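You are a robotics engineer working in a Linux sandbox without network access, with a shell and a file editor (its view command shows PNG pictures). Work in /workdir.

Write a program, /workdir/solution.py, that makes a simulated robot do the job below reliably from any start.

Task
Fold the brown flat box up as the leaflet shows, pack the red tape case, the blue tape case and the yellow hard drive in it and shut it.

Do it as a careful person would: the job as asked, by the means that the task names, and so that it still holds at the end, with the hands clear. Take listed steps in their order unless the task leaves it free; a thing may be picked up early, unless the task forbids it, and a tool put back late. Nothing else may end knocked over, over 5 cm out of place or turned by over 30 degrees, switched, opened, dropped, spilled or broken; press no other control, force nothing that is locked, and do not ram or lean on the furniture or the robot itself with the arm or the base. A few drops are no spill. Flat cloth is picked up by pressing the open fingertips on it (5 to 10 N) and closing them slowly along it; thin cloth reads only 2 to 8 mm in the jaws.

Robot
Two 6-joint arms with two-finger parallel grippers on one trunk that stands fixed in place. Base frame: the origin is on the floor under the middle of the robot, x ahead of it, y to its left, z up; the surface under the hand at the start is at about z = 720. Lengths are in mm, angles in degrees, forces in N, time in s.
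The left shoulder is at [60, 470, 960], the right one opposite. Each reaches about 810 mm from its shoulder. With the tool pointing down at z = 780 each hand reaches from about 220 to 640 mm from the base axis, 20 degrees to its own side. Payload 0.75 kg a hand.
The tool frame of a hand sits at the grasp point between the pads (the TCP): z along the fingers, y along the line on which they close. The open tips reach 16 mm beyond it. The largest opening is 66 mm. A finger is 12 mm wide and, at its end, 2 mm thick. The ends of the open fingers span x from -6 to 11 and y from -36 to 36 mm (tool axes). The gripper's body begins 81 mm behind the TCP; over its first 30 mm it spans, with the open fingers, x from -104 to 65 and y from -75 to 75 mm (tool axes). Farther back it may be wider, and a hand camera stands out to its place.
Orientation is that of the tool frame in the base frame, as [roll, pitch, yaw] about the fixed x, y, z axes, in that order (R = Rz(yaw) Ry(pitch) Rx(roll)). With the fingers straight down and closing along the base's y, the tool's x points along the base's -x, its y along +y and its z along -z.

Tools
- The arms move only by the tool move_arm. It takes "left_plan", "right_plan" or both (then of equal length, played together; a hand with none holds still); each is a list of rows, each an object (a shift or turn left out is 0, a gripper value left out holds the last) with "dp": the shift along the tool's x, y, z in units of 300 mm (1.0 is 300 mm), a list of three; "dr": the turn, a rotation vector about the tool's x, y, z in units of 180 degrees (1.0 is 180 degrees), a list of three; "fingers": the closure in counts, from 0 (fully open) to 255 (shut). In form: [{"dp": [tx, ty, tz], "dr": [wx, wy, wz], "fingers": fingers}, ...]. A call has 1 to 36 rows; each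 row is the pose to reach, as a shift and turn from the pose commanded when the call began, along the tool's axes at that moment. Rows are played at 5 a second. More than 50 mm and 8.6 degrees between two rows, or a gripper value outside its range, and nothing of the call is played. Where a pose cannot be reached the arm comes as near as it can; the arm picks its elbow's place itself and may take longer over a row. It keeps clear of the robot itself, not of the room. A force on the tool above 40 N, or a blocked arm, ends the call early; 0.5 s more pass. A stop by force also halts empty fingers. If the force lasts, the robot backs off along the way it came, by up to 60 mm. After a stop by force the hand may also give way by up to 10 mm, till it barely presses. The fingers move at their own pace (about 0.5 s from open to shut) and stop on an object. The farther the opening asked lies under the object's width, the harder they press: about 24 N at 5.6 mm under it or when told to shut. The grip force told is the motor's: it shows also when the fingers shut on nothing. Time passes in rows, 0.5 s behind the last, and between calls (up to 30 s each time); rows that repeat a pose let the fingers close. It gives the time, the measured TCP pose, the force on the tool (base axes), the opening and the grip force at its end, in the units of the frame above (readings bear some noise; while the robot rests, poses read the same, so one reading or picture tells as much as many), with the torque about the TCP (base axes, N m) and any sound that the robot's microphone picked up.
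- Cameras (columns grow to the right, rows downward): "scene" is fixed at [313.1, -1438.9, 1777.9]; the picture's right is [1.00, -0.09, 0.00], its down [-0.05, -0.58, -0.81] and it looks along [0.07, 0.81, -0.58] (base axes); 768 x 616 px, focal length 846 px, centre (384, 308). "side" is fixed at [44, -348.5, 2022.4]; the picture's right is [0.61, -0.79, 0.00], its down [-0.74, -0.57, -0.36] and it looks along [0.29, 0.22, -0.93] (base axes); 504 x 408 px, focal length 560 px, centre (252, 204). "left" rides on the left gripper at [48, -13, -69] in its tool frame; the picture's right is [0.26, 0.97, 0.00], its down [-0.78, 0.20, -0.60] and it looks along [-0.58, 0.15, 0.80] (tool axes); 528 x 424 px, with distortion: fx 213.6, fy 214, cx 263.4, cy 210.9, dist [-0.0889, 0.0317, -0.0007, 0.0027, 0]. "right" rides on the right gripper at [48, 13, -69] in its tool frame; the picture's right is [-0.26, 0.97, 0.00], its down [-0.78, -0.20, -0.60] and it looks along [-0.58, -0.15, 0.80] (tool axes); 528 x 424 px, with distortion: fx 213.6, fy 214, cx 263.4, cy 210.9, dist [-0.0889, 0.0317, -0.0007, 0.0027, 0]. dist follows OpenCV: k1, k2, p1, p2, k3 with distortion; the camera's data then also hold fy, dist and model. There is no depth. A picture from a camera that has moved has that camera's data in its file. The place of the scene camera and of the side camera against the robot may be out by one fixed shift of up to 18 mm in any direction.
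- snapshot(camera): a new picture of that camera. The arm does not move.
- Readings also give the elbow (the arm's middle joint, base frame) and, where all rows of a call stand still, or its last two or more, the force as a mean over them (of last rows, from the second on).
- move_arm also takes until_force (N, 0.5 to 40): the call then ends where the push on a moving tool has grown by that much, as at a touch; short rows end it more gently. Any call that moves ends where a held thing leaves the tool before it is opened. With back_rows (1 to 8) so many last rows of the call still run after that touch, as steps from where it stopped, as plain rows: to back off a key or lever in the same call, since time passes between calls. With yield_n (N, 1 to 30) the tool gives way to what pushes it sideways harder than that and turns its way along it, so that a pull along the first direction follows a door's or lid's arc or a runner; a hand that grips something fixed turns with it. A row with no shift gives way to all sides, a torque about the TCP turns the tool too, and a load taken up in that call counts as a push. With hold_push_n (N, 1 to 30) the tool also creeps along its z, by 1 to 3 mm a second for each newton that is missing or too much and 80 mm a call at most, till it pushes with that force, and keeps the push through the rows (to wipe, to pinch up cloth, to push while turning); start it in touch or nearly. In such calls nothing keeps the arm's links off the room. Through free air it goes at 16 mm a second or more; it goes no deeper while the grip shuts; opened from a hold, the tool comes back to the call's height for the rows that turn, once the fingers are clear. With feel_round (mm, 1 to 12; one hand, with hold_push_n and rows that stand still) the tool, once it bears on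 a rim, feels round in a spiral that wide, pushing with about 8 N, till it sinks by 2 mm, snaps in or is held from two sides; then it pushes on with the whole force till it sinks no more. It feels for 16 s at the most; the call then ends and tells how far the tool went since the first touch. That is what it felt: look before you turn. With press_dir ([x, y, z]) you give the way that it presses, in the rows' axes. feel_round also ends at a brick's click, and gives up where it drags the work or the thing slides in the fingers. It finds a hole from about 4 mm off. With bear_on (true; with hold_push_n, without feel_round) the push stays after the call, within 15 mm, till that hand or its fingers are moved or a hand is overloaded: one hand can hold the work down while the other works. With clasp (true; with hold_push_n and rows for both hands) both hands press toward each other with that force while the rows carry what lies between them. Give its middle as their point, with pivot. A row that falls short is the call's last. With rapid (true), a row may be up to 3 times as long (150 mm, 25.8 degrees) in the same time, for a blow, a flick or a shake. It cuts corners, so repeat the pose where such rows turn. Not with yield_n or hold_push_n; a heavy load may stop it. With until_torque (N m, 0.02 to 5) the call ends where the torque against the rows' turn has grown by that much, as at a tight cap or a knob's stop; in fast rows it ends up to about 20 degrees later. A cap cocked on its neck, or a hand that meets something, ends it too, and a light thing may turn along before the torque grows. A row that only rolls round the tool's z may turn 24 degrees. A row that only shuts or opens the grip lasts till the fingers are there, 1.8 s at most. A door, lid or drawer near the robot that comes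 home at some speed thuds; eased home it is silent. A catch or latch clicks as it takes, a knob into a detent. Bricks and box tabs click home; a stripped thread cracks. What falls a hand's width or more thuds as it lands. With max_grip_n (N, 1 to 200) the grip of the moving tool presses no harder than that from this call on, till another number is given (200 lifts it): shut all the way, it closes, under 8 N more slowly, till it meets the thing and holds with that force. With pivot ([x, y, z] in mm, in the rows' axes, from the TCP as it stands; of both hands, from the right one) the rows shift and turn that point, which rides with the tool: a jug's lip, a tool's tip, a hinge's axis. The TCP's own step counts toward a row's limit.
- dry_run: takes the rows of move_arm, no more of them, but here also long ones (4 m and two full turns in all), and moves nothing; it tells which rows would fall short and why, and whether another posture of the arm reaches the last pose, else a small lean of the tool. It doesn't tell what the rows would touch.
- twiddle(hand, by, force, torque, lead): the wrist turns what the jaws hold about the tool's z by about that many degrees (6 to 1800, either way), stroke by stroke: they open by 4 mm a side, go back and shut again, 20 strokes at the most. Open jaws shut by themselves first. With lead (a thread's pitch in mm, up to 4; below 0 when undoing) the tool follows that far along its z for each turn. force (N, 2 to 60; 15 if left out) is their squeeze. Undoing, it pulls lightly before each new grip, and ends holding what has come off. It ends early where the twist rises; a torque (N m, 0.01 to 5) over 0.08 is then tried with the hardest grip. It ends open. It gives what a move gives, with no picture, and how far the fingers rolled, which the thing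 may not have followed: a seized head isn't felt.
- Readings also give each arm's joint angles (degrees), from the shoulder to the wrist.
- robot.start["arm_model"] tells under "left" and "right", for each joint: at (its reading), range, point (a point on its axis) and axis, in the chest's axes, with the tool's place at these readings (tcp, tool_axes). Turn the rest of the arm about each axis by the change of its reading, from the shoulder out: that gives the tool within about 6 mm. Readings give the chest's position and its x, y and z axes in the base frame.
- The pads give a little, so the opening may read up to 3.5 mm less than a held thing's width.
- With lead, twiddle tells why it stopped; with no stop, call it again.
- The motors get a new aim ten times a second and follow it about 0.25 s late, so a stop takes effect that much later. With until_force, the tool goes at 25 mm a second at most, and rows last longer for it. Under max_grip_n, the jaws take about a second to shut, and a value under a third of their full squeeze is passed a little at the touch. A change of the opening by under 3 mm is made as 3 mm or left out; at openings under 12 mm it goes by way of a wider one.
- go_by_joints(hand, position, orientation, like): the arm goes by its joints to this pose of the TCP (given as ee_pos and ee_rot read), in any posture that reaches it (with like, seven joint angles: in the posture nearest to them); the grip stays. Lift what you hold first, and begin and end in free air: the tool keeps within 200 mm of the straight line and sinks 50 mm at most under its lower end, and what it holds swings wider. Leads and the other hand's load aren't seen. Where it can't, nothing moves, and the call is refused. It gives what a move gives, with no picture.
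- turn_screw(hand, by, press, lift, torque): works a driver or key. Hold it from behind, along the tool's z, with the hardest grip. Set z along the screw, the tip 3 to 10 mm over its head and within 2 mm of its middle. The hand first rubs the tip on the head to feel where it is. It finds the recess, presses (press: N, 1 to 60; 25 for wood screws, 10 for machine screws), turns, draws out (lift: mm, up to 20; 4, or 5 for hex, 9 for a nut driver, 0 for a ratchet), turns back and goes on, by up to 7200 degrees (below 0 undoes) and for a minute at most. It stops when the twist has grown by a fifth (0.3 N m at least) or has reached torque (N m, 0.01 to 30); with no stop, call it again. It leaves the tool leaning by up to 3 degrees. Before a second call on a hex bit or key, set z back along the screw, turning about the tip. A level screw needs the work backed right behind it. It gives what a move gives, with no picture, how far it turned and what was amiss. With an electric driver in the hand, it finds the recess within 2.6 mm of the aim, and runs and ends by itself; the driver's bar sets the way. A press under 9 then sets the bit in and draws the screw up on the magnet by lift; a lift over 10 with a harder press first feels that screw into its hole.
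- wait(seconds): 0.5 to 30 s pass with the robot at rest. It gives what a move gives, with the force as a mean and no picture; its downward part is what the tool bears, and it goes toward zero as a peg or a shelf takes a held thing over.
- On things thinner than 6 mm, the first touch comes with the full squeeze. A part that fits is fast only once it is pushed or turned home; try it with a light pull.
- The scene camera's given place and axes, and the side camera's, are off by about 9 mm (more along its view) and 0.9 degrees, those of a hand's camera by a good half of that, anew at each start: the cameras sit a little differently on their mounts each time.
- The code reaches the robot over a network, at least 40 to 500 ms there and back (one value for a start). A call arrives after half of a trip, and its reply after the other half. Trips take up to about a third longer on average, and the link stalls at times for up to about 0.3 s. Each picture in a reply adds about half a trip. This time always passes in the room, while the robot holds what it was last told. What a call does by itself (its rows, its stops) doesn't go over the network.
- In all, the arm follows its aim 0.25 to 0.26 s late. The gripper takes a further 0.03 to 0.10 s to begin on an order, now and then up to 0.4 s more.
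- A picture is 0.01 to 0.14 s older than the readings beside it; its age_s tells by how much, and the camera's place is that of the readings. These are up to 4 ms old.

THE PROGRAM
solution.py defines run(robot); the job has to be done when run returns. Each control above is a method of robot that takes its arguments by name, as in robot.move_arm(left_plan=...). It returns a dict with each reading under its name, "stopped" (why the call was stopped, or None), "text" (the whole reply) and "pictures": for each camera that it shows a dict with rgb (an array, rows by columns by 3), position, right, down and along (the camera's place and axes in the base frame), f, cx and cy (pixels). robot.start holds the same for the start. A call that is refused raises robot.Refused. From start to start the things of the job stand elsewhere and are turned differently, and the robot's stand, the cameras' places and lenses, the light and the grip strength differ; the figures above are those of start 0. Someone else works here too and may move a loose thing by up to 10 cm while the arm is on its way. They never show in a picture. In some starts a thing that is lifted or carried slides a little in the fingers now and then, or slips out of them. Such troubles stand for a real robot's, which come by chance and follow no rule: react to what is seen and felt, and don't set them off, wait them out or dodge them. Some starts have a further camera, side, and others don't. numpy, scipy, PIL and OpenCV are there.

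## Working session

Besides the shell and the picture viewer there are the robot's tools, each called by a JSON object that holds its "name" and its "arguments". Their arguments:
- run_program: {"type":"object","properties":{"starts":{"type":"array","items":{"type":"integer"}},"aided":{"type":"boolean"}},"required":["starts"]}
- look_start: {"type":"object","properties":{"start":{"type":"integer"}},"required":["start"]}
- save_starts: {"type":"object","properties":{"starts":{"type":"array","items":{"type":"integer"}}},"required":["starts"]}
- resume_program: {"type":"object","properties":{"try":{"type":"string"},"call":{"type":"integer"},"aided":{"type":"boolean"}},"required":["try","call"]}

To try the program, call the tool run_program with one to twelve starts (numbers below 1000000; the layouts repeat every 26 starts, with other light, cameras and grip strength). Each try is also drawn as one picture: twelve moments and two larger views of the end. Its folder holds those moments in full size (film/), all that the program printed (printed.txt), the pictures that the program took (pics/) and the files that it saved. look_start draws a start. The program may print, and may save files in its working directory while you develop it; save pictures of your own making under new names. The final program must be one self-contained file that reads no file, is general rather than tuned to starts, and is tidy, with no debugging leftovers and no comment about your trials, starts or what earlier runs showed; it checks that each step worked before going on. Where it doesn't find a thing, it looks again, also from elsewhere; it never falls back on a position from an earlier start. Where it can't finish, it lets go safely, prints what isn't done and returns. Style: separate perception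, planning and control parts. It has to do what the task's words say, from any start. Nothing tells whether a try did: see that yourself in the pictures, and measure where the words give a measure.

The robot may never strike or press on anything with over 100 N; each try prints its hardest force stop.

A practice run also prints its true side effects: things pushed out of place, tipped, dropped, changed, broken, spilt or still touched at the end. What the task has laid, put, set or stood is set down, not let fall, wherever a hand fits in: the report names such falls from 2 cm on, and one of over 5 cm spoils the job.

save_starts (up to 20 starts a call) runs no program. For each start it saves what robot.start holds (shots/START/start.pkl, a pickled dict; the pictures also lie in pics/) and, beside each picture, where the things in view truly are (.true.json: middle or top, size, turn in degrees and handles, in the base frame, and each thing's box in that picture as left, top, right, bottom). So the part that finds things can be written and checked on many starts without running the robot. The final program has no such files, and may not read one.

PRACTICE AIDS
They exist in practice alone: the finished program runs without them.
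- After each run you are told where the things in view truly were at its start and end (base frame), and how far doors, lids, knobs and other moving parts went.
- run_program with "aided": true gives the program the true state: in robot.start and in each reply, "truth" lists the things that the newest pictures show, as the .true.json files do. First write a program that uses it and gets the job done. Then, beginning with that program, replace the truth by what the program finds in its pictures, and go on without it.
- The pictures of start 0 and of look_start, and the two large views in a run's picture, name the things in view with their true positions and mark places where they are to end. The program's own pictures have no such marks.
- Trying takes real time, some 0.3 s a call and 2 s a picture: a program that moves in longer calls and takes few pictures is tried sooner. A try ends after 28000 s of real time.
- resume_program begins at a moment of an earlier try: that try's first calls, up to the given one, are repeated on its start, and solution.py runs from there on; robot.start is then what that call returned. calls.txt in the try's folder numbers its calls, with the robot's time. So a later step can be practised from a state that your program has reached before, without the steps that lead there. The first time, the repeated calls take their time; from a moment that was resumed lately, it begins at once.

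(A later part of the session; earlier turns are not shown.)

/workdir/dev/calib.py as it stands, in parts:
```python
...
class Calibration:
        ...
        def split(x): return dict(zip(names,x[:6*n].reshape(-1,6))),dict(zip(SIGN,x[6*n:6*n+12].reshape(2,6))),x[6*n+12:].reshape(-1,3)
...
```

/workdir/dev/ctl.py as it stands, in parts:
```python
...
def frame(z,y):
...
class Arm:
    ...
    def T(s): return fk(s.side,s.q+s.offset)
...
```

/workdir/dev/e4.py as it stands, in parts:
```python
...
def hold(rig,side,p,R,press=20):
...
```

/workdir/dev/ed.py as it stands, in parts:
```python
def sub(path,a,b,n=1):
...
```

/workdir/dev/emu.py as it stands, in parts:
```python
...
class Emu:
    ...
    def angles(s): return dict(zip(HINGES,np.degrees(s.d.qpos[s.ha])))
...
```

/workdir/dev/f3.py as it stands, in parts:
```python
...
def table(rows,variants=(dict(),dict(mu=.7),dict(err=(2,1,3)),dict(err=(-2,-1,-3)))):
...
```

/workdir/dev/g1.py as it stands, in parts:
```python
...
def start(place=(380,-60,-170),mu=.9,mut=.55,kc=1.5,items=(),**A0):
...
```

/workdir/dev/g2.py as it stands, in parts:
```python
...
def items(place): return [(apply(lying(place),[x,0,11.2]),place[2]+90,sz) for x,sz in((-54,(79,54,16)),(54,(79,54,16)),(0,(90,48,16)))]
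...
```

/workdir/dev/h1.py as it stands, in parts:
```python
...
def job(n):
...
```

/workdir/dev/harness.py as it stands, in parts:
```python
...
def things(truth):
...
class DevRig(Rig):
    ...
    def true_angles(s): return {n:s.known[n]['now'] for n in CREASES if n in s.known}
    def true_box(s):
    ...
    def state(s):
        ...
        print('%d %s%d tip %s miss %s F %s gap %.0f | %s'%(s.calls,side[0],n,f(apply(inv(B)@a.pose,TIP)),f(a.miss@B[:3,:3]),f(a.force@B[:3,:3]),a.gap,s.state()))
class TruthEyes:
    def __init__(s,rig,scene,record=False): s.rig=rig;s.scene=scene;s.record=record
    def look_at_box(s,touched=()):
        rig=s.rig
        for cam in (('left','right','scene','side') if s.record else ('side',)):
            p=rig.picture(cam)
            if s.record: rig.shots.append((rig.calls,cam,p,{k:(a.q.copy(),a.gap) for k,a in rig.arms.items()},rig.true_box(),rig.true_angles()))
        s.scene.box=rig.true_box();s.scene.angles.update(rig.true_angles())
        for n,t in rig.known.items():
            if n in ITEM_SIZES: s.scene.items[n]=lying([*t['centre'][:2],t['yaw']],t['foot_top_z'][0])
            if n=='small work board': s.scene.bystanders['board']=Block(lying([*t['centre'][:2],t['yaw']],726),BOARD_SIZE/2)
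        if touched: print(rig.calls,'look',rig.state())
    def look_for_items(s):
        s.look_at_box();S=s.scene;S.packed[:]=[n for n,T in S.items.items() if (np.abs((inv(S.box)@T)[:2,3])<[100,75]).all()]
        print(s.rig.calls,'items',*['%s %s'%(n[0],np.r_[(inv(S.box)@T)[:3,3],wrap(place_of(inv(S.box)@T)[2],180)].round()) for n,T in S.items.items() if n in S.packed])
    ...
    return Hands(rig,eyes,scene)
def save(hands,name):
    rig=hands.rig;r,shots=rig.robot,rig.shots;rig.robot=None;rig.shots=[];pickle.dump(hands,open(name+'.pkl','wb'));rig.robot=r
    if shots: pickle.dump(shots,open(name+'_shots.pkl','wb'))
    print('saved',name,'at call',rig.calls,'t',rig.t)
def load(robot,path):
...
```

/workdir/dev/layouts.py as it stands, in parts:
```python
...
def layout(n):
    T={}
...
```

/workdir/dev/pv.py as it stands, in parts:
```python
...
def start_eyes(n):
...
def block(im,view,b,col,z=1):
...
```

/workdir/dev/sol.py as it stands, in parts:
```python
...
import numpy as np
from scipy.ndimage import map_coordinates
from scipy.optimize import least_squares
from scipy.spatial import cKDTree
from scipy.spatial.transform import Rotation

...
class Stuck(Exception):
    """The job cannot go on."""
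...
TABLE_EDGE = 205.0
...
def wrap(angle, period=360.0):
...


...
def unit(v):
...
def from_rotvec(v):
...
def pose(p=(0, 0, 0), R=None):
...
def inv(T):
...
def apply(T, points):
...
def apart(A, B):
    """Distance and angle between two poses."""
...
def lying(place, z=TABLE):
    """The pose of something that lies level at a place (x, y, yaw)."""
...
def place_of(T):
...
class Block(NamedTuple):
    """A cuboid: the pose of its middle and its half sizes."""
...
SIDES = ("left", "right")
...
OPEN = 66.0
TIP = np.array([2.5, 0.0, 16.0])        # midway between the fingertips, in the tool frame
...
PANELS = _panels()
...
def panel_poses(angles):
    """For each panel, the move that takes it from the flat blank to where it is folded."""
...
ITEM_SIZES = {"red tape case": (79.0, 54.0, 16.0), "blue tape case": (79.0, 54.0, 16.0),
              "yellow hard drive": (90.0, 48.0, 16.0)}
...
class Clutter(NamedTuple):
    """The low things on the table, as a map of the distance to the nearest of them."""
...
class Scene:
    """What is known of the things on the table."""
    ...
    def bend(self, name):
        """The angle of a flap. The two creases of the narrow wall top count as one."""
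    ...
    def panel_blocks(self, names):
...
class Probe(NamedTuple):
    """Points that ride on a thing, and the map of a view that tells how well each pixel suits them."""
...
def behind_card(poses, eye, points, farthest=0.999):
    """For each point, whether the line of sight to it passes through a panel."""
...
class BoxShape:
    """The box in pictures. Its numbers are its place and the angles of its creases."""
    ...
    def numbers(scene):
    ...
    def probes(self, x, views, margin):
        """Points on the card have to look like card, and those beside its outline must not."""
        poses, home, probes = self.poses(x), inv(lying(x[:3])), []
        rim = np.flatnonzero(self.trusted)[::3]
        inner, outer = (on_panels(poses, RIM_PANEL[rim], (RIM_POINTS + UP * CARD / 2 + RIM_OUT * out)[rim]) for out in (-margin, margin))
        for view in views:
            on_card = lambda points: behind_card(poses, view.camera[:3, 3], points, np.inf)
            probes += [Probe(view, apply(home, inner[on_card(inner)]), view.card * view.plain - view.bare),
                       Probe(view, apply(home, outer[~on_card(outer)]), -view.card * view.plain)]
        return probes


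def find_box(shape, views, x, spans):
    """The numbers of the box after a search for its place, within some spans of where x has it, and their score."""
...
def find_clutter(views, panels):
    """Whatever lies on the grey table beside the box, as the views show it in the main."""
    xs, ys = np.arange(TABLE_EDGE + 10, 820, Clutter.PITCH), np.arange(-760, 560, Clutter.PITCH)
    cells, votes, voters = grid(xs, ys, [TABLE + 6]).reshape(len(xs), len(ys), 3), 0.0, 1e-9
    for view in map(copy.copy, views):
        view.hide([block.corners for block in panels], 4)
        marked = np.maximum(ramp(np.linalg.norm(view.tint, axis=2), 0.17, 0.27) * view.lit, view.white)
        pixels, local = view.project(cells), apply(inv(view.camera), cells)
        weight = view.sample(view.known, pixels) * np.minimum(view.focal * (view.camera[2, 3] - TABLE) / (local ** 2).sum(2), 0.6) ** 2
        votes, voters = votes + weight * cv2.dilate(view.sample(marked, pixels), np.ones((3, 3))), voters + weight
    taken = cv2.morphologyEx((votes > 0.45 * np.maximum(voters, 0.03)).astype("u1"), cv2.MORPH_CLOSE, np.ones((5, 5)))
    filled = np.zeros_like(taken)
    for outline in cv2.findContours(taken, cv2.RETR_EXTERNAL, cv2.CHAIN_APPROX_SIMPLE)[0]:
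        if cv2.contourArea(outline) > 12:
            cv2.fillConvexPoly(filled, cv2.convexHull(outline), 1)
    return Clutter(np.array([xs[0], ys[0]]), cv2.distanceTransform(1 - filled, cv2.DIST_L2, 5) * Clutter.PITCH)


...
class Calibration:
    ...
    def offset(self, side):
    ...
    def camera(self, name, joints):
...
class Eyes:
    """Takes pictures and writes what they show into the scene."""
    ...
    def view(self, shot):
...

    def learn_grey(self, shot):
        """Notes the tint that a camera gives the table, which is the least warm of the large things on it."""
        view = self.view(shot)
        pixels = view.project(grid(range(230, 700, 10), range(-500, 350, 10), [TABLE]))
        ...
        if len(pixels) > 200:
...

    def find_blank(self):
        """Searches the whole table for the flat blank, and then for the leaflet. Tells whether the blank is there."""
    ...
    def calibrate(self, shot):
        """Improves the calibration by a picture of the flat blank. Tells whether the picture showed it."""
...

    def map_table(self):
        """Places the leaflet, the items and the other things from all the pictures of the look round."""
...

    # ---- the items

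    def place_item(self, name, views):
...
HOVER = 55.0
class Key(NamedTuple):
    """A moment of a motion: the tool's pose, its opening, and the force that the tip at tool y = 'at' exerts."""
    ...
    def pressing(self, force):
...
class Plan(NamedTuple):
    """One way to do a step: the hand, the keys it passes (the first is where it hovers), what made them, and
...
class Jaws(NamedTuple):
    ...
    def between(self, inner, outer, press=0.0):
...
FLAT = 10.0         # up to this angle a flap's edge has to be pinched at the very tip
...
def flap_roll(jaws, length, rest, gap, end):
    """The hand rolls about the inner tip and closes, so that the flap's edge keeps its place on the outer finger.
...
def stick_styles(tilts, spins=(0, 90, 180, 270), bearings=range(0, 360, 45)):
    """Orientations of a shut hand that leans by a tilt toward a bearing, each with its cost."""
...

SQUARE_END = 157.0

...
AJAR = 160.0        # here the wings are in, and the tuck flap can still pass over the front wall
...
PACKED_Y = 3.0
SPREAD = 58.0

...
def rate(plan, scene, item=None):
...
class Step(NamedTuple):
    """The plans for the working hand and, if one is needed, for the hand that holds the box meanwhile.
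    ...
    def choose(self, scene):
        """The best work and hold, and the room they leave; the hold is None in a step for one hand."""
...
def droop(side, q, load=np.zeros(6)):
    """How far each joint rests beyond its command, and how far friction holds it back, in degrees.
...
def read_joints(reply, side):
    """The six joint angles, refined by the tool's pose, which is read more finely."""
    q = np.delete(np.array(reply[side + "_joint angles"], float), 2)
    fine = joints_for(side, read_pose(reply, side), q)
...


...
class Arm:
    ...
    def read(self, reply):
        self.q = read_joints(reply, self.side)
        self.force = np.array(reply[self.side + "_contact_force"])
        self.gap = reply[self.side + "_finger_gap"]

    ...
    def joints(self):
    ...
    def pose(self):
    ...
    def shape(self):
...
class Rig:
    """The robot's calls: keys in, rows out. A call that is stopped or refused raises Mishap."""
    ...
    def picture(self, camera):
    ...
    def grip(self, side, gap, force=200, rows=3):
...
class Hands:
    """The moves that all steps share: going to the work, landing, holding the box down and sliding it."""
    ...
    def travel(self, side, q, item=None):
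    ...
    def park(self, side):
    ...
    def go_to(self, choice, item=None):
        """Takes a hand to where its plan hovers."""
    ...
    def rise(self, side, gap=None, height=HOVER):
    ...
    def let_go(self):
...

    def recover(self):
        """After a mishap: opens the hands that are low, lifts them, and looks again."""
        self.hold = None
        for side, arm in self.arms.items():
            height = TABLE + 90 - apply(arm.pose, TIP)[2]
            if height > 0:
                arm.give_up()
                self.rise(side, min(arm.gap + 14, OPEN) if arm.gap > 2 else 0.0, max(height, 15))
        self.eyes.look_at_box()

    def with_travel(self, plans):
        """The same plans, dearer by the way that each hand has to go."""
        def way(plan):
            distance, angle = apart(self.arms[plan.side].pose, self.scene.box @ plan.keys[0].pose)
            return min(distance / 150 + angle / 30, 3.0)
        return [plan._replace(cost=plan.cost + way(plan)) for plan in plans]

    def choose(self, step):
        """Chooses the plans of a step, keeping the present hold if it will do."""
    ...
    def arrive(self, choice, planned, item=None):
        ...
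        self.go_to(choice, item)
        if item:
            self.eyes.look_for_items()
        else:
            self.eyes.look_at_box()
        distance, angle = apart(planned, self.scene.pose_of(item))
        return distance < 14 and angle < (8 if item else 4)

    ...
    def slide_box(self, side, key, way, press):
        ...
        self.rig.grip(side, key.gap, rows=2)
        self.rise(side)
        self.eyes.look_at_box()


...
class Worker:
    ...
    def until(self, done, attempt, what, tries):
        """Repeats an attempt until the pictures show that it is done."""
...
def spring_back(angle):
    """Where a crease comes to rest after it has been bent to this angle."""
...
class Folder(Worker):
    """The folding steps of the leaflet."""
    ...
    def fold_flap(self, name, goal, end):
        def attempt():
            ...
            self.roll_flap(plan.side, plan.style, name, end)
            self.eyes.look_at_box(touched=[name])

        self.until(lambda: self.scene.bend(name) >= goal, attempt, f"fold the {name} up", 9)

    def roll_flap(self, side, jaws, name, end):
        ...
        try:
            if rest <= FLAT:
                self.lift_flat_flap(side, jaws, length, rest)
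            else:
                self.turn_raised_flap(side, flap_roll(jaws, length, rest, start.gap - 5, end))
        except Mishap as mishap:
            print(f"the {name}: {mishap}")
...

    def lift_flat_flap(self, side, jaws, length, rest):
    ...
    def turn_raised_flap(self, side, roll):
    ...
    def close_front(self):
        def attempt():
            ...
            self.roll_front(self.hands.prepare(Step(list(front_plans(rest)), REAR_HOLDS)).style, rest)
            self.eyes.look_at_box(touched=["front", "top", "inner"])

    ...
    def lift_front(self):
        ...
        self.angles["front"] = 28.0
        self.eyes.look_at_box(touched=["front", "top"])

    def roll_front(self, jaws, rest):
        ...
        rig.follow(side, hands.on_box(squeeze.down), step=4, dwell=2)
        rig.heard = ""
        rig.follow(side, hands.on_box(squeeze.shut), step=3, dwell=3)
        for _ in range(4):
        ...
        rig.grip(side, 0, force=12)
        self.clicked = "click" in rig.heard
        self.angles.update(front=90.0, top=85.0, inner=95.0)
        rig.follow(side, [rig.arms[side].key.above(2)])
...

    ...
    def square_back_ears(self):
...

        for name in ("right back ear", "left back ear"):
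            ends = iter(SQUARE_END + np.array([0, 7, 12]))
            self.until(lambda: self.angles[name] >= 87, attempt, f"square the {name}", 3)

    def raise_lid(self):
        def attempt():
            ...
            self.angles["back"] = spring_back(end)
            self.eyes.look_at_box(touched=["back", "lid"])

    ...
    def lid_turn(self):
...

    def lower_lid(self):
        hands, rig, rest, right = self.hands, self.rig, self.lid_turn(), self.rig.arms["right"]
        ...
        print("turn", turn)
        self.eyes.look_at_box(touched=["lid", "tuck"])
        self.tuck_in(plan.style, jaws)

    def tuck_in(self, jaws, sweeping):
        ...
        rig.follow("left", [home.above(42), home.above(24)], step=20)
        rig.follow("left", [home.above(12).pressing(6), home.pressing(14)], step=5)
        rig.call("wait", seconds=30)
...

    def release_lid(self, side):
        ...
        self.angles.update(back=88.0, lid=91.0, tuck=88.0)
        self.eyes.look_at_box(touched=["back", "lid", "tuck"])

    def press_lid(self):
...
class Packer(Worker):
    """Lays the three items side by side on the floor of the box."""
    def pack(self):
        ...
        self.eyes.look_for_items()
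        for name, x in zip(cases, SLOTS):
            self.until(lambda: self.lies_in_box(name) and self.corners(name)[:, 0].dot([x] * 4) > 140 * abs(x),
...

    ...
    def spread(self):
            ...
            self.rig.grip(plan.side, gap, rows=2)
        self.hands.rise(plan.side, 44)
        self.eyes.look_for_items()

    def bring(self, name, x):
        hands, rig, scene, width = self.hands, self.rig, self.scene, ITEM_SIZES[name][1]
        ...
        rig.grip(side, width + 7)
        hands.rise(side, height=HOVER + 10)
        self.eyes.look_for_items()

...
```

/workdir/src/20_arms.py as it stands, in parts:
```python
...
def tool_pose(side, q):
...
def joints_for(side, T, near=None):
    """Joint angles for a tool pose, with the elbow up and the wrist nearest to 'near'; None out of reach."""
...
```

View /workdir/viz/m.png

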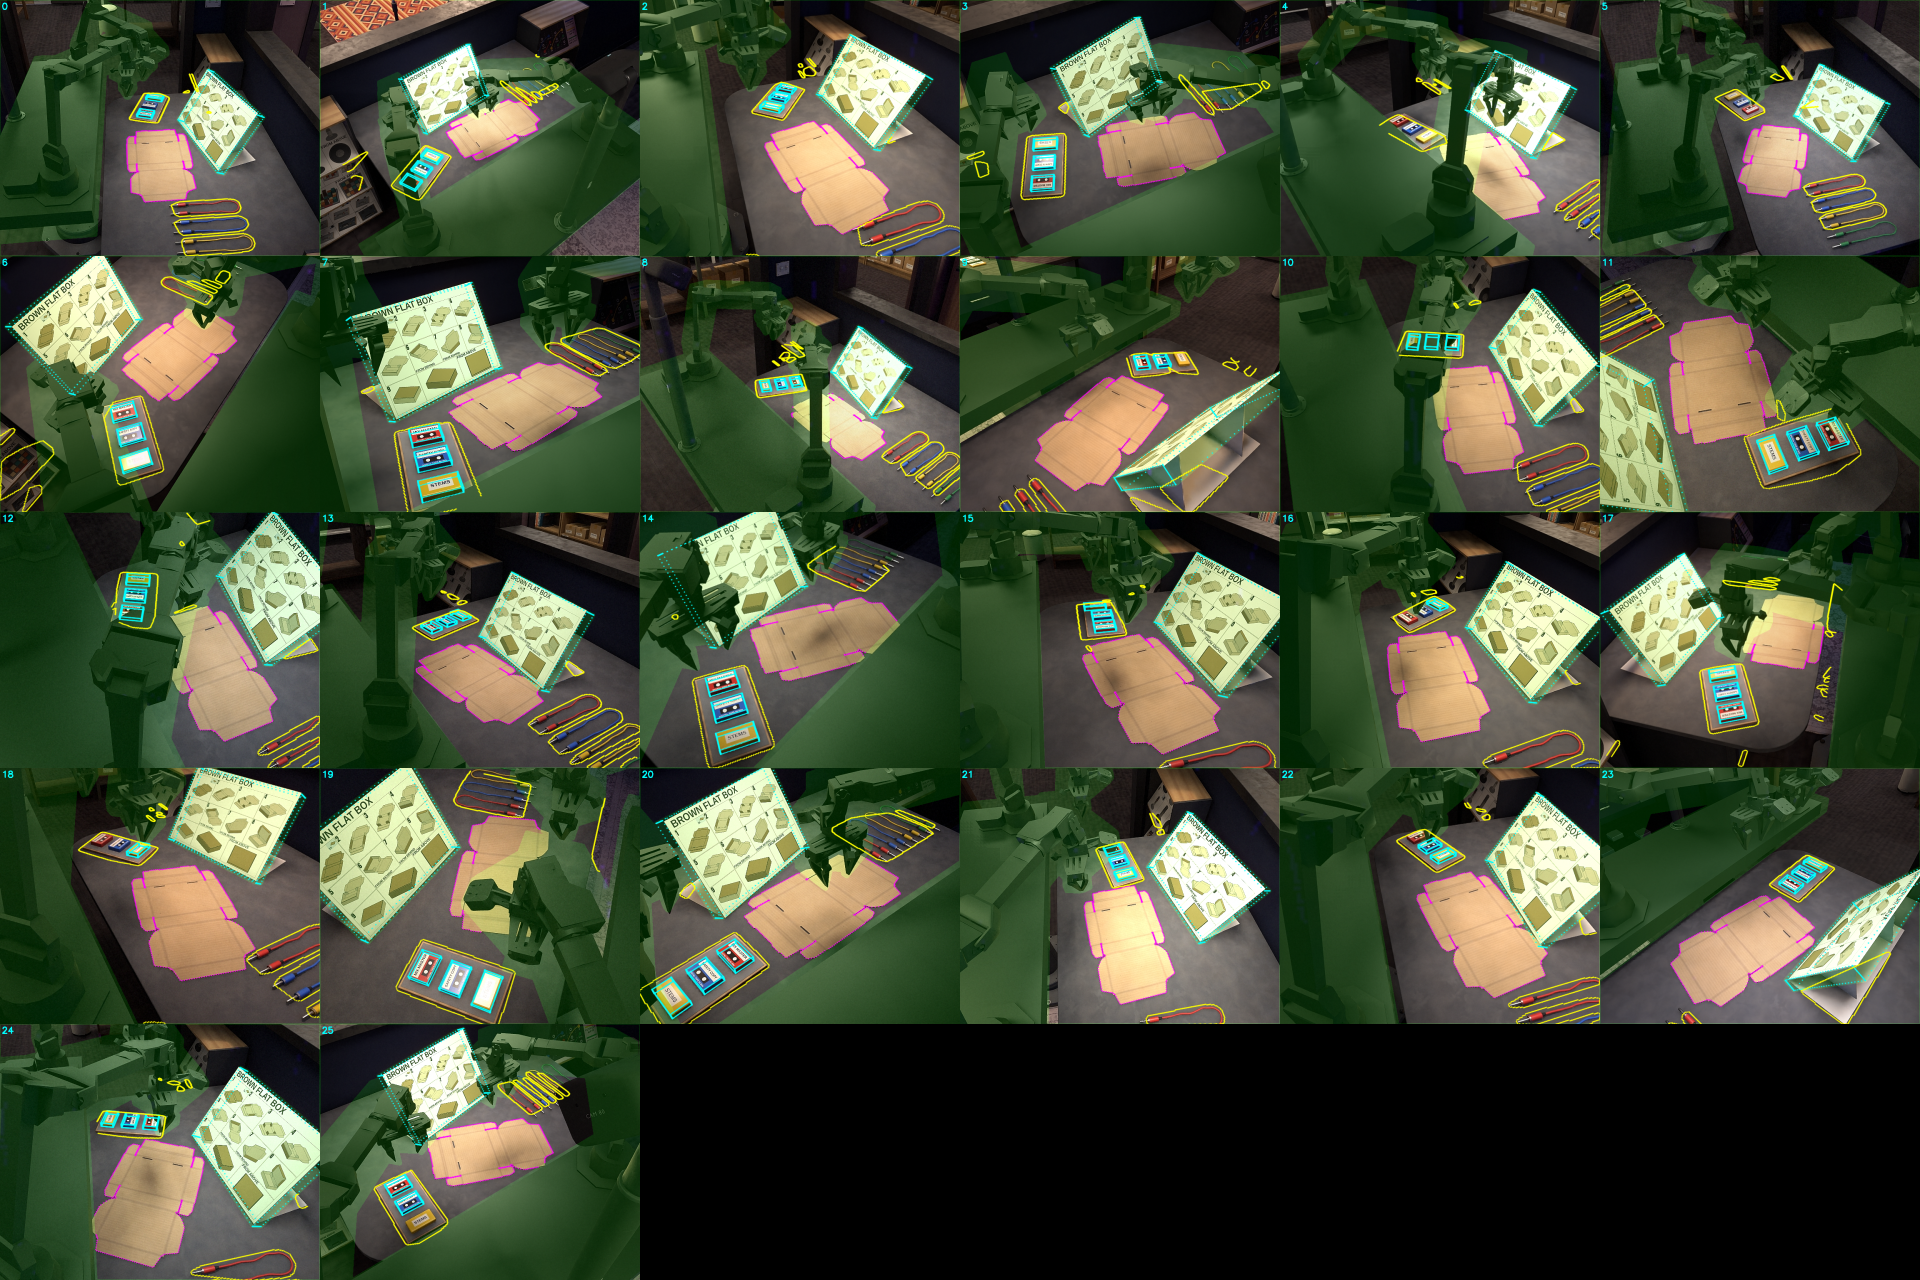

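```bash
cd /workdir; cat > /tmp/e1.py <<'E'
from ed import *
sub('src/42_shapes.py','''            on_card = lambda points: behind_card(poses, view.camera[:3, 3], points, np.inf)
            probes += [Probe(view, apply(home, inner[on_card(inner)]), view.card * view.plain - view.bare),
                       Probe(view, apply(home, outer[~on_card(outer)]), -view.card * view.plain)]''','''            within, beside = (behind_card(poses, view.camera[:3, 3], points, np.inf) for points in (inner, outer))
            probes += [Probe(view, apply(home, inner[within & ~beside]), view.card * view.plain - view.bare),
                       Probe(view, apply(home, inner[within & beside][::3]), -2 * view.bare),
                       Probe(view, apply(home, outer[~beside]), -view.card * view.plain)]''')
sub('src/42_shapes.py','np.arange(TABLE_EDGE + 10, 820','np.arange(TABLE_EDGE + 30, 820')
open('/workdir/src/50_motions.py','a').write('''

# ---- looking: the fingers hide the lower half of a hand's picture

CAMERA = np.array([48.0, 0.0, -70.0])
SIGHT = unit([-0.3, 0, 1])


def look_plans(target, distances=(250, 200)):
    """Open hands whose cameras look at a point. The style of each is the camera's place."""
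    for (R, cost), distance in itertools.product(stick_styles((0, 20, 38)), distances):
        eye = np.asarray(target, float) - R @ SIGHT * distance
        key = Key(pose(eye - R @ CAMERA, R), OPEN)
        yield from (Plan(side, [key], cost / 4 + (distances[0] - distance) / 25, eye, tuple(PANELS)) for side in SIDES)
''')
open('/workdir/src/55_choice.py','a').write('''

def middle_of(scene, names):
    """The middle of some panels, in the box's frame."""
    return apply(inv(scene.box), np.mean([block.pose[:3, 3] for block in scene.panel_blocks(names or ["floor"])], 0))


def view_plans(scene, target, creases, shunned):
    """Looks at a point of the box. The cheap ones show how some creases are bent, and keep away from some points."""
    poses = panel_poses(scene.angles)
    for plan in look_plans(target):
        sight, cost = np.linspace(plan.style, target, 12)[:-2], plan.cost
        for name in creases:
            across = np.cross(plan.style - target, poses[name][:3, :3] @ [*PANELS[name].axis, 0])
            cost += 5 * max(0.9 - abs(unit(across) @ poses[name][:3, 2]), 0) / len(creases)
        if len(shunned):
            cost += max(60 - cdist(sight, apply(inv(scene.box), shunned)).min(), 0) / 5
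        yield plan._replace(cost=cost)


def survey_choices(scene, side, count):
    """Looks at the flat blank in postures that differ as much as they can, so that each joint's offset shows."""
    plans = [plan for y in (-30, 90) for plan in look_plans([0, y, 0], (280, 220)) if plan.side == side]
    choices = [choice for choice in (rate(plan, scene) for plan in plans) if choice.room > 18 and abs(choice.joints[0, 3]) < 85]
    postures = np.array([choice.joints[0] * [2, 2, 2, 1.5, 1.5, 1] for choice in choices]).reshape(-1, 6)
    taken = [0][:len(choices)]
    while len(taken) < min(count, len(choices)):
        taken.append(cdist(postures, postures[taken]).min(1).argmax())
    return sorted((choices[index] for index in taken), key=lambda choice: choice.joints[0, 5])
''')
sub('src/00_head.py','from scipy.ndimage import map_coordinates\n','')
sub('src/00_head.py','from scipy.spatial.transform','from scipy.spatial.distance import cdist\nfrom scipy.spatial.transform')
sub('src/70_hands.py','''        self.eyes.look_at_box()

    def with_travel''','''        self.inspect()

    def look_round(self, target, creases, read):
        """Looks at a point of the box's frame, from one place after another, until the views can be read."""
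        views, been = [], []
        for _ in range(4):
            shunned = np.vstack([*been, self.arms[self.hold.side].shape.hand if self.hold else np.zeros((0, 3))])
            plans = self.with_travel(view_plans(self.scene, target, creases, shunned))
            choice, _, room = Step([plan for plan in plans if not self.hold or plan.side != self.hold.side],
                                   [self.hold] * bool(self.hold)).choose(self.scene)
            if room >= 0:
                self.go_to(choice)
                if self.arms[choice.plan.side].gap < OPEN - 12:
                    self.rig.grip(choice.plan.side, OPEN, rows=1)
                been.append(apply(self.scene.box, choice.plan.style))
            views += self.eyes.views_of(apply(self.scene.box, target))
            if read(views):
                return True
            if room < 0 or len(been) > 1:
                self.let_go()
        return False

    def inspect(self, *touched):
        """Measures the box's place and its creases, above all those that were just worked on."""
        if not self.look_round(middle_of(self.scene, touched), touched, lambda views: self.eyes.study_box(views, touched)):
            print("the pictures leave doubt about the box")

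    def find_item(self, name):
        """Measures where an item lies; if it is not where it was, looks all over the table."""
        scene = self.scene
        last = [apply(inv(scene.box), scene.items[name][:3, 3])] if name in scene.items else []
        for target in last + [[0, y, 0] for y in (-300, -100, 150)]:
            if self.look_round(np.array(target), (), lambda views: self.eyes.place_item(name, views)):
                return
        raise Stuck(f"the {name} is not to be seen")

    def with_travel''')
between('src/70_hands.py','''        if item:
            self.eyes.look_for_items()''','''        distance, angle = apart(planned''','''        views = self.eyes.views_of(apply(self.arms[choice.plan.side].pose, TIP + [0, 0, HOVER]))
        if item and not self.eyes.place_item(item, views):
            self.find_item(item)
            return False
        if not item and not self.eyes.check_box(views):
            self.inspect()
            return False
''')
sub('src/70_hands.py','''        self.rise(side)
        self.eyes.look_at_box()
''','''        self.rise(side)
        self.inspect()
''')
open('/workdir/src/70_hands.py','a').write('''

class Surveyor(Worker):
    """The first look round: it calibrates arms and cameras on the flat blank, and finds the other things."""

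    def survey(self):
        self.mapped = False
        self.until(lambda: self.mapped, self.attempt, "make out the flat box", 3)
        for name in ITEM_SIZES:
            if name not in self.scene.items:
                self.hands.find_item(name)

    def attempt(self):
        hands, eyes = self.hands, self.eyes
        found = eyes.find_blank()
        for shot in eyes.survey * found:
            eyes.calibrate(shot)
        hands.park("right")
        if not found:
            hands.park("left")
            return eyes.begin_survey()
        before = eyes.add_shots(eyes.fixed)
        for side in SIDES:
            for choice in survey_choices(self.scene, side, 7):
                hands.travel(side, choice.joints[0])
                eyes.calibrate(*eyes.add_shots([side]))
            hands.park(side)
        after = eyes.add_shots(eyes.fixed)
        if not eyes.blank_stayed(before, after) or not eyes.calibrated():
            return eyes.begin_survey()
        for shot in after:
            eyes.calibrate(shot)
        eyes.map_table()
        self.mapped = True
''')
sub('src/45_eyes.py','''    def learn_grey(self, shot):''','''    def add_shots(self, names):
        self.survey += [self.shot(name) for name in names]
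        return self.survey[-len(names):]

    def begin_survey(self):
        """Forgets the pictures so far, and starts again from new ones."""
        self.survey, self.calibration.sightings = [], []
        self.add_shots([*self.fixed, *SIDES])

    def learn_grey(self, shot):''')
sub('src/45_eyes.py','''    def map_table(self):''','''    def calibrated(self):
        return all(sum(name == side for name, *_ in self.calibration.sightings) >= 4 for side in SIDES)

    def blank_stayed(self, before, after):
        """Whether the blank lies in the same place in two sets of pictures from the fixed cameras."""
        for pair in zip(before, after):
            views, x = [self.view(shot) for shot in pair], BoxShape.numbers(self.scene)
            (first, score), (second, _) = (find_box(BoxShape(), [view], x, (110, 110, 24)) for view in views)
            if score > 15 and np.linalg.norm(first[:3] - second[:3]) > 7:
                return False
        return True

    def map_table(self):''')
sub('src/45_eyes.py','''    # ---- the items
''','''    # ---- the box

    def check_box(self, views):
        raise NotImplementedError

    def study_box(self, views, touched):
        raise NotImplementedError

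    # ---- the items
''')
f='src/80_fold.py'
sub(f,'''            self.eyes.look_at_box(touched=[name])

        self.until(lambda: self.scene.bend(name) >= goal, attempt, f"fold the {name} up", 9)
''','''            self.hands.inspect(name)

        self.until(lambda: self.scene.bend(name) >= goal, attempt, f"fold the {name} up", 9)

    def fold_sides(self):
        for name in ("right side", "left side"):
            self.fold_flap(name, 85, 160)

    def crease_lid_flaps(self):
        """The wings and the tuck flap are bent while the lid lies flat, where a finger can hold it down."""
        for name in ("right wing", "left wing"):
            self.fold_flap(name, 87, 150)
        self.fold_flap("tuck", 45, 100)
''')
sub(f,'''            if rest <= FLAT:
                self.lift_flat_flap(side, jaws, length, rest)
            else:
                self.turn_raised_flap(side, flap_roll(jaws, length, rest, start.gap - 5, end))
''','''            roll = flap_roll(jaws, length, rest, start.gap - 5, end)
            if rest <= FLAT:
                self.lift_flat_flap(side, jaws, length, rest)
            else:
                self.turn_raised_flap(side, roll)
            self.angles[name] = max(spring_back(max(roll)), rest)
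''')
sub(f,'self.eyes.look_at_box(touched=[name])','self.hands.inspect(name)',9)
sub(f,'self.eyes.look_at_box(touched=["front", "top", "inner"])','self.hands.inspect("front", "top", "inner")')
sub(f,'self.eyes.look_at_box(touched=["front", "top"])','self.hands.inspect("front", "top")')
sub(f,'self.eyes.look_at_box(touched=["back", "lid"])','self.hands.inspect("back", "lid")')
sub(f,'self.eyes.look_at_box(touched=["back", "lid", "tuck"])','self.hands.inspect("back", "lid", "tuck")')
sub(f,'self.eyes.look_at_box(touched=["lid", "tuck"])','self.eyes.study_box(self.eyes.views_of(apply(self.scene.box, middle_of(self.scene, ["tuck"]))), ("lid", "tuck"))')
sub(f,'        self.clicked = "click" in rig.heard\n','')
sub(f,'        rig.heard = ""\n','')
sub(f,'''            ends = iter(SQUARE_END + np.array([0, 7, 12]))
            self.until(lambda: self.angles[name] >= 87,''','''            ends = iter(SQUARE_END + np.array([0, 5, 8]))
            self.until(lambda: self.angles[name] >= 85,''')
sub('src/50_motions.py','SQUARE_END = 157.0','SQUARE_END = 169.0')
sub('src/50_motions.py','SPREAD = 58.0','SPREAD = 55.0')
sub(f,'''    def lower_lid(self):''','''    def shut(self):
        attempt = lambda: self.press_lid() if self.lid_turn() > AJAR + 4 else self.lower_lid()
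        self.until(lambda: self.lid_turn() > 176, attempt, "shut the lid", 5)

    def lower_lid(self):''')
sub(f,'home.pressing(14)','home.pressing(12)')
f='src/85_pack.py'
sub(f,'''        self.eyes.look_for_items()
        for name, x''','''        for name, x''')
sub(f,'''        self.hands.rise(plan.side, 44)
        self.eyes.look_for_items()
''','''        self.hands.rise(plan.side, 44)
        for name in list(self.scene.packed):
            self.hands.find_item(name)
''')
sub(f,'''        self.eyes.look_at_box()
        end =''','''        self.eyes.check_box(self.eyes.views_of(scene.box[:3, 3]))
        end =''')
sub(f,'''        hands.rise(side, height=HOVER + 10)
        self.eyes.look_for_items()''','''        hands.rise(side, height=HOVER + 10)
        hands.find_item(name)''')
open('/workdir/src/90_run.py','w').write('''def job(hands):
    """The steps of the job, in their order."""
    folder = Folder(hands)
    return {"look round": Surveyor(hands).survey, "fold the sides up": folder.fold_sides,
            "turn the ears in": folder.fold_ears, "lock the front wall": folder.close_front,
            "bend the lid's flaps": folder.crease_lid_flaps, "square the back ears": folder.square_back_ears,
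            "raise the back wall": folder.raise_lid, "pack the box": Packer(hands).pack, "shut the box": folder.shut}


def run(robot):
    rig, scene = Rig(robot), Scene()
    hands = Hands(rig, Eyes(rig, scene, robot.start), scene)
    steps = job(hands)
    try:
        for what, step in list(steps.items()):
            step()
            del steps[what]
        print("The box is folded, packed and shut.")
    except (Stuck, Mishap) as trouble:
        print(f"Stopped: {trouble}. Not done: {', '.join(steps)}.")
    hands.retire()
''')
sub('src/70_hands.py','''    def recover(self):
        """After a mishap: opens the hands that are low, lifts them, and looks again."""
        self.hold = None''','''    def recover(self):
        """After a mishap: frees the hands and looks again."""
        self.come_free()
        self.inspect()

    def retire(self):
        """Frees the hands and takes them away from the work."""
        for move in (self.come_free, lambda: self.park("left"), lambda: self.park("right")):
            try:
                move()
            except Mishap as mishap:
                print(f"clearing the hands: {mishap}")

    def come_free(self):
        """Opens the hands that are low, and lifts them."""
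        self.hold = None''')
sub('src/70_hands.py','''max(height, 15))
        self.inspect()
''','''max(height, 15))
''')
# harness
between('dev/harness.py','class TruthEyes:','def save(hands','''class TruthEyes(Eyes):
    """real survey; afterwards the truth drives and the pictures are recorded"""
    recording=None
    def shot(s,name,picture=None):
        shot=super().shot(name,picture)
        if s.recording is not None: s.recording.append(shot)
        return shot
    def views_of(s,point):
        s.recording=[];v=super().views_of(point);s.last,s.recording=s.recording,None;return v
    def note(s,kind,arg):
        rig=s.rig;items={n:lying([*t['centre'][:2],t['yaw']],t['foot_top_z'][0]) for n,t in rig.known.items() if n in ITEM_SIZES}
        shots=[x._replace(picture={**x.picture,'rgb':cv2.imencode('.png',x.picture['rgb'])[1]}) for x in s.last]
        rig.shots.append(dict(call=rig.calls,kind=kind,arg=arg,shots=shots,scene=copy.deepcopy(replace(s.scene,bystanders={})),box=rig.true_box(),angles=rig.true_angles(),items=items,now=list(rig.now),hold=None))
        s.scene.box=rig.true_box();s.scene.angles.update(rig.true_angles());s.scene.items.update(items)
        S=s.scene;S.packed[:]=[n for n,T in S.items.items() if (np.abs((inv(S.box)@T)[:2,3])<[100,75]).all()]
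        return True
    def check_box(s,views): return s.note('check',None)
    def study_box(s,views,touched):
        s.note('study',touched);print(s.rig.calls,'t%.0f'%s.rig.t,'look',*map(short,touched),s.rig.state());return True
    def place_item(s,name,views):
        if not hasattr(s,'last'): return super().place_item(name,views)
        s.note('item',name);S=s.scene;T=inv(S.box)@S.items[name];print(s.rig.calls,'item',name[:3],np.r_[T[:3,3],wrap(place_of(T)[2],180)].round());return True
def setup(robot,eyes=TruthEyes):
    rig=DevRig(robot);rig.verbose=0;scene=Scene();return Hands(rig,eyes(rig,scene,robot.start),scene)
def survey_report(hands):
    S,E,rig=hands.scene,hands.eyes,hands.rig;c=E.calibration
    print('survey',[sum(n==k for n,*_ in c.sightings) for k in c.mounts],'greys',{k[:2]:(np.median(v,0)*100).round() for k,v in E.greys.items() if v},'offsets',c.offset('left'),c.offset('right'))
    if 'box' in rig.known: print('box err',wrap(place_of(S.box)-place_of(rig.true_box())),'items',*[np.r_[T[:3,3]+[0,0,8]-rig.known[n]['centre'],wrap(place_of(T)[2]-rig.known[n]['yaw'],180)] for n,T in S.items.items() if n in rig.known])
def chain_of(hands,first=0,last=9):
    for i,(what,step) in list(enumerate(job(hands).items()))[first:last]:
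        t=time.process_time()
        try: step()
        except (Stuck,Mishap) as e:
            print('STOPPED in',what,':',e);save(hands,'stop');hands.retire();return
        except Exception: save(hands,'stop');raise
        if i==0: survey_report(hands)
        print('== done',what,'cpu %.0f'%(time.process_time()-t),end=' ');save(hands,'s%d'%i)
    if last==9: hands.retire();print('FINISHED',hands.rig.state() if 'box' in hands.rig.known else '')
''')
sub('dev/harness.py',"pickle.dump(hands,open(name+'.pkl','wb'));rig.robot=r","pickle.dump(hands,open(name+'.pkl','wb'));rig.robot=r\n    if hasattr(hands.eyes,'last'): hands.eyes.survey=[]")
E
cd dev; PYTHONPATH=. python3 /tmp/e1.py; python3 build.py; grep -n "look_at_box\|look_for_items\|heard" sol.py; sed -n 1,129p emu.py | grep -n "def \|class " ; cat m3.py h1.py
```

```text
1770:        self.heard = ""
1780:        self.heard += " ".join(line for line in reply["text"].lower().splitlines() if line.startswith("heard"))
8:def fmt(a): return ' '.join('%.6g'%v for v in np.ravel(a))
9:def crease_len(n):
12:def xml(place,mu,mut,kc,items):
14:    def panel(n,origin):
43:class Emu:
44:    class Refused(Exception): pass
45:    def __init__(s,place=(420,-150,180),mu=.9,mut=.55,kc=1.5,angles=None,items=(),park=None,grip=33.):
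57:    def put(s,k,q): s.cmd[k]=fk(k,q);s.qc[k]=q.copy();s.qf[k]=q.copy();s.d.qpos[s.qa[k]]=np.radians(q+sag(k,q))
58:    def angles(s): return dict(zip(HINGES,np.degrees(s.d.qpos[s.ha])))
59:    def B(s): b=s.d.body('floor');return pose(b.xpos*1e3,b.xmat.reshape(3,3))
60:    def gap(s,k): return sum(s.d.qpos[s.m.joint('%sf%d'%(k,g)).qposadr[0]] for g in(1,-1))*1e3
61:    def force(s,k):
67:    def run(s,t,to=None):
87:    def reply(s,stopped=None):
94:    def move_arm(s,left_plan=None,right_plan=None,max_grip_n=None,**kw):
112:    def go_by_joints(s,hand,position,orientation,like):
114:    def wait(s,seconds): s.run(seconds);return s.reply()
115:    def snapshot(s,camera): return {'stopped':None,'text':'','truth':s.reply()['truth'],'pictures':{camera:None}}
116:    def draw(s,name,view,centre,n=12,scale=2.,size=(330,290),frames=None,cols=4,only=None):
from harness import *
from layouts import layout
def scene_of(n):
    T=layout(n);b=T['brown flat box'];S=Scene();S.box=lying([*b['centre'][:2],b['yaw']]);w=T.get('small work board') or T['blue tape case']
    S.bystanders['board']=Block(lying([*w['centre'][:2],w['yaw']],726),BOARD_SIZE/2)
    for k in ITEM_SIZES:
        if k in T: S.items[k]=lying([*T[k]['centre'][:2],T[k]['yaw']],732)
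    return S
if __name__=='__main__':
  for n in range(26):
    S=scene_of(n);here=place_of(S.box);flat=box_room(S,here)
    S.angles.update({k:85. for k in CREASES if 'ear' in k or 'side' in k},front=20,top=60)
    P=list(front_plans('left',20));best=[]
    for turns in ((0,),(0,-10,10,-20,20,-30,30)):
      got='none'
      for place,cost in itertools.chain([(here,0)],places_for_box(S,turns)):
        c=ranked(P,replace(S,box=lying(place)))[0]
        if c.room>5: got='%s cost %.0f'%((place-here).round(),cost);break
      best.append(got)
    print(n,np.r_[here[:2],wrap(here[2]-180)].round(),'board',place_of(S.bystanders['board'].pose).round(),'room flat %.0f'%flat,best)
from m3 import *
import multiprocessing as mp
sol.JOINT_RANGE[1,1]=71.5
LE=(0,12,-12,24,-24,34,-34)
def plans(kind):
    for jaws,cost in jaw_styles('front',(0,),LE):
        sq=Squeeze.of(jaws)
        if kind=='sq': keys=front_roll(jaws)[3:]+sq.down[1:]+sq.seat
        if kind=='raise': keys=front_raise(jaws,28)[1::2]+front_roll(jaws)[:3:2]
        if kind=='all': keys=front_raise(jaws,28)[1::2]+front_roll(jaws)[::2]+sq.down[1:]+sq.seat
        if kind=='lift': k=front_lift(jaws,65);keys=[backed_off(k[0],40),k[0],k[3],k[-1]]
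        yield Plan('left',keys,cost,jaws)
A2={**dict.fromkeys(CREASES,0.),'left side':94,'right side':94,**{e:76 for e in EARS}}
ANG={'sq':{**A2,'front':90,'top':80,'inner':60},'raise':{**A2,'front':28,'top':65},'all':{**A2,'front':28,'top':65},'lift':{**A2,'top':65}}
def broom(S,place):
    poses = panel_poses(S.angles)
    rim = [apply(poses[name], np.column_stack([points, np.zeros(len(points))])) for name, panel in PANELS.items() for points in [np.linspace(panel.outline, np.roll(panel.outline, -1, 0), 6).reshape(-1, 2)]]
    P=apply(lying(place),np.vstack(rim));fl=apply(lying(place),grid((-103,103),(-76,76),[0]))
    return min([fl[:,0].min()-185]+[b.distance(P).min() for b in S.obstacles()])
def job(n):
    S=scene_of(n);here=place_of(S.box);e=apply(S.box,[[-81,299,0],[81,299,0]])[:,1].min()
    S.bystanders['leads']=Block(lying([600,e-25-120,0],724),np.array([210,120,5.]));out='%2d %s'%(n,np.r_[here[:2],here[2]%360].round())
    for kind in ('lift','raise','sq','all'):
        P=list(plans(kind));S.angles=ANG[kind];best=(-99,)
        for x in range(300,470,20):
          for yaw in range(140,231,10):
            for y in range(100,-260,-10):
                if broom(S,(x,y,yaw))>8:
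                    for yy in (y,y-15,y-30,y-50,y-80):
                        if broom(S,(x,yy,yaw))>8:
                            c=ranked(P,replace(S,box=lying((x,yy,yaw))))[0]
                            if c.room>best[0]: best=(c.room,x,yy,yaw,c.plan.style.lean)
                            if c.joints is None: break
                    break
            if best[0]>10: break
          if best[0]>10: break
        out+=' | %s %.0f %s'%(kind,best[0],best[1:])
    return out
if __name__=='__main__':
    for o in mp.Pool(2).imap(job,[0,4,5,6,11,12,14,15,18,19,23,24,25,2]): print(o,flush=True)
```

```bash
cd /workdir/dev; cat > dry.py <<'E'
"""kinematic dry run of the whole job on the 26 layouts"""
from pv import *
import os,multiprocessing as mp,io,contextlib
def scene_of(n):
    f='/workdir/shots/%d/scene.pkl'%n
    if not os.path.exists(f):
        E=start_eyes(n);E.find_blank();T=layout(n);b=T['brown flat box'];B=lying([*b['centre'][:2],b['yaw']])
        for s in E.survey: E.calibrate(s)
        D=B@inv(E.scene.box);cam=E.calibration.camera;E.calibration.camera=lambda k,q:D@cam(k,q);E.scene.box=B
        E.survey=[s for s in E.survey if s.name!='left'];E.map_table();S=E.scene
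        C=S.bystanders['clutter'];w=T.get('small work board') or T['blue tape case'];W=Block(lying([*w['centre'][:2],w['yaw']],726),np.array([71,131,6.]))
        ij=np.indices(C.room.shape).transpose(1,2,0)*C.PITCH+C.corner;P=np.dstack([ij,np.full(C.room.shape,726)])
        taken=(W.distance(P)<0)|((C.room==0)&(apply(inv(B),P)[...,1]>250)&(P[...,0]>330))
        S.bystanders['clutter']=Clutter(C.corner,cv2.distanceTransform(1-taken.astype('u1'),cv2.DIST_L2,5)*C.PITCH)
        for k in ITEM_SIZES:
            if k in T: S.items[k]=lying([*T[k]['centre'][:2],T[k]['yaw']],732)
        pickle.dump(S,open(f,'wb'))
    return pickle.load(open(f,'rb'))
class Ideal:
    class Refused(Exception): pass
    def __init__(s,n):
        s.q={k:joints_for(k,PARK[k]) for k in SIDES};s.cmd={k:PARK[k] for k in SIDES};s.gap={k:66. for k in SIDES};s.t=0;s.start=s.reply();s.thing=lambda:0
    def reply(s):
        r={'stopped':None,'text':'','t':s.t}
        for k in SIDES:
            q=s.q[k]+droop(k,s.q[k])[0];T=tool_pose(k,q);r.update({k+'_ee_pos':T[:3,3],k+'_ee_rot':Rotation.from_matrix(T[:3,:3]).as_euler('xyz',degrees=True),k+'_joint angles':np.insert(q,2,0),k+'_contact_force':[0,0,0],k+'_finger_gap':s.gap[k]})
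        return r
    def move_arm(s,left_plan=None,right_plan=None,**kw):
        for k,rows in (('left',left_plan),('right',right_plan)):
            T0=s.cmd[k]
            for r in rows or ():
                s.cmd[k]=T0@pose(np.array(r['dp'])*300,from_rotvec(np.array(r['dr'])*180));q=joints_for(k,s.cmd[k],s.q[k])
                if q is None or (q<JOINT_RANGE[:,0]-1).any() or (q>JOINT_RANGE[:,1]+1.5).any(): print('  command out of range',k,q)
                else: s.q[k]=q
                s.gap[k]=66*(1-r['fingers']/255)
                if s.gap[k]<1:
                    f=sys._getframe()
                    while f:
                        if f.f_code.co_name=='lift_flat_flap': s.gap[k]=f.f_locals['length']+12
                        if f.f_code.co_name=='bring' and 'arm' in f.f_locals: s.gap[k]=f.f_locals['width']
                        f=f.f_back
        s.t+=.2*len(left_plan or right_plan)+.8;return s.reply()
    def go_by_joints(s,hand,position,orientation,like):
        s.q[hand]=np.delete(like,2);s.cmd[hand]=tool_pose(hand,s.q[hand]);s.t+=2.5;return s.reply()
    def wait(s,seconds): s.t+=seconds;return s.reply()
class Blind:
    def __init__(s,scene): s.scene=scene
    def views_of(s,p): return []
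    def check_box(s,v): return True
    def study_box(s,v,touched):
        A=s.scene.angles
        for n in touched:
            if A[n]>80 and n.endswith(('side','wing')): A[n]=94
            if n=='top' and 55<A[n]<80: A[n]=70
            if n=='back' and 25<A[n]<60: A[n]=28
        return True
    def place_item(s,name,v):
        S=s.scene;p=apply(inv(S.box),S.items[name][:3,3])
        if (np.abs(p[:2])<[100,75]).all():
            if name not in S.packed: S.packed.append(name)
            elif 'tape' in name: S.items[name]=S.box@lying([60*np.sign(p[0]),3,90],3)
        return True
class Told(Hands):
    def slide_box(s,side,key,way,press):
        print('  slide',side[0],(place_of(s.scene.box)%[1e9,1e9,360]-[0,1e9*(place_of(s.scene.box)[1]<0),0]).round(),'by',wrap(way[-1]-place_of(s.scene.box),1e4).round(),end='');super().slide_box(side,key,way,press)
def dry(n,first=1,last=9,S=None,verbose=False):
    out=io.StringIO();t=time.time()
    with contextlib.redirect_stdout(sys.stdout if verbose else out):
        S=S or scene_of(n);R=Ideal(n);hands=Told(Rig(R),Blind(S),S);ok=True
        for what,step in list(job(hands).items())[first:last]:
            print('\n '+what.split()[-1],end=':')
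            try: step()
            except (Stuck,Mishap) as e: print('STOP',e);ok=False;pickle.dump(S,open('/tmp/stop%d.pkl'%n,'wb'));break
            except Exception: traceback.print_exc(file=sys.stdout);ok=False;break
    lines=[l for l in out.getvalue().split('\n') if l.strip() and not l.endswith(':') and not l.startswith(('short','turn'))]
    return '%2d %s sim %.0f cpu %.0f'%(n,'ok' if ok else 'FAIL',R.t,time.time()-t)+'|'.join(dict.fromkeys(lines))[:900]
if __name__=='__main__':
    for o in mp.Pool(2).imap(dry,[int(a) for a in sys.argv[1:]] or range(26)): print(o,flush=True)
E
export OMP_NUM_THREADS=1 OPENBLAS_NUM_THREADS=1; timeout 550 python3 dry.py 17 0
```

```text
(no output)
```

```bash
cd /workdir/dev; export OMP_NUM_THREADS=1 OPENBLAS_NUM_THREADS=1; cat > /tmp/t.py <<'E'
from dry import *
import faulthandler;faulthandler.dump_traceback_later(50,exit=True)
print(dry(17,verbose=True))
E
PYTHONPATH=. timeout 100 python3 -u /tmp/t.py 2>&1 | tail -40
```

```text
Traceback (most recent call last):
  File "/tmp/t.py", line 1, in <module>
    from dry import *
  File "/workdir/dev/dry.py", line 2, in <module>
    from pv import *
  File "/workdir/dev/pv.py", line 2, in <module>
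    from harness import *
  File "/workdir/dev/harness.py", line 3, in <module>
    import sol
  File "/workdir/dev/sol.py", line 13, in <module>
    import cv2
ModuleNotFoundError: No module named 'cv2'
```

```bash
cd /workdir/dev; export OMP_NUM_THREADS=1 OPENBLAS_NUM_THREADS=1; cp /tmp/t.py t.py; timeout 100 python3 -u t.py 2>&1 | tail -40 | cut -c1-200
```

```text
 up:  slide r [388. -77. 182.] by [15. 15.  0.]  slide r [403. -62. 182.] by [  0.   0. -16.]
 in:
 wall:  slide r [392. -60. 166.] by [-30.  30.  -8.]  slide l [368. -14. 158.] by [ 0. 15. -8.]Timeout (0:00:50)!
Thread 0x00007f4028aeb780 (most recent call first):
  File "/workdir/dev/sol.py", line 293 in <genexpr>
  File "/workdir/dev/sol.py", line 293 in distance_to_arm
  File "/workdir/dev/sol.py", line 1515 in choose
  File "/workdir/dev/sol.py", line 1592 in room_at
  File "/workdir/dev/sol.py", line 1609 in better_place
  File "/workdir/dev/sol.py", line 2016 in make_room
  File "/workdir/dev/sol.py", line 2203 in attempt
  File "/workdir/dev/sol.py", line 2051 in until
  File "/workdir/dev/sol.py", line 2209 in close_front
  File "/workdir/dev/dry.py", line 72 in dry
  File "/workdir/dev/t.py", line 3 in <module>
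```

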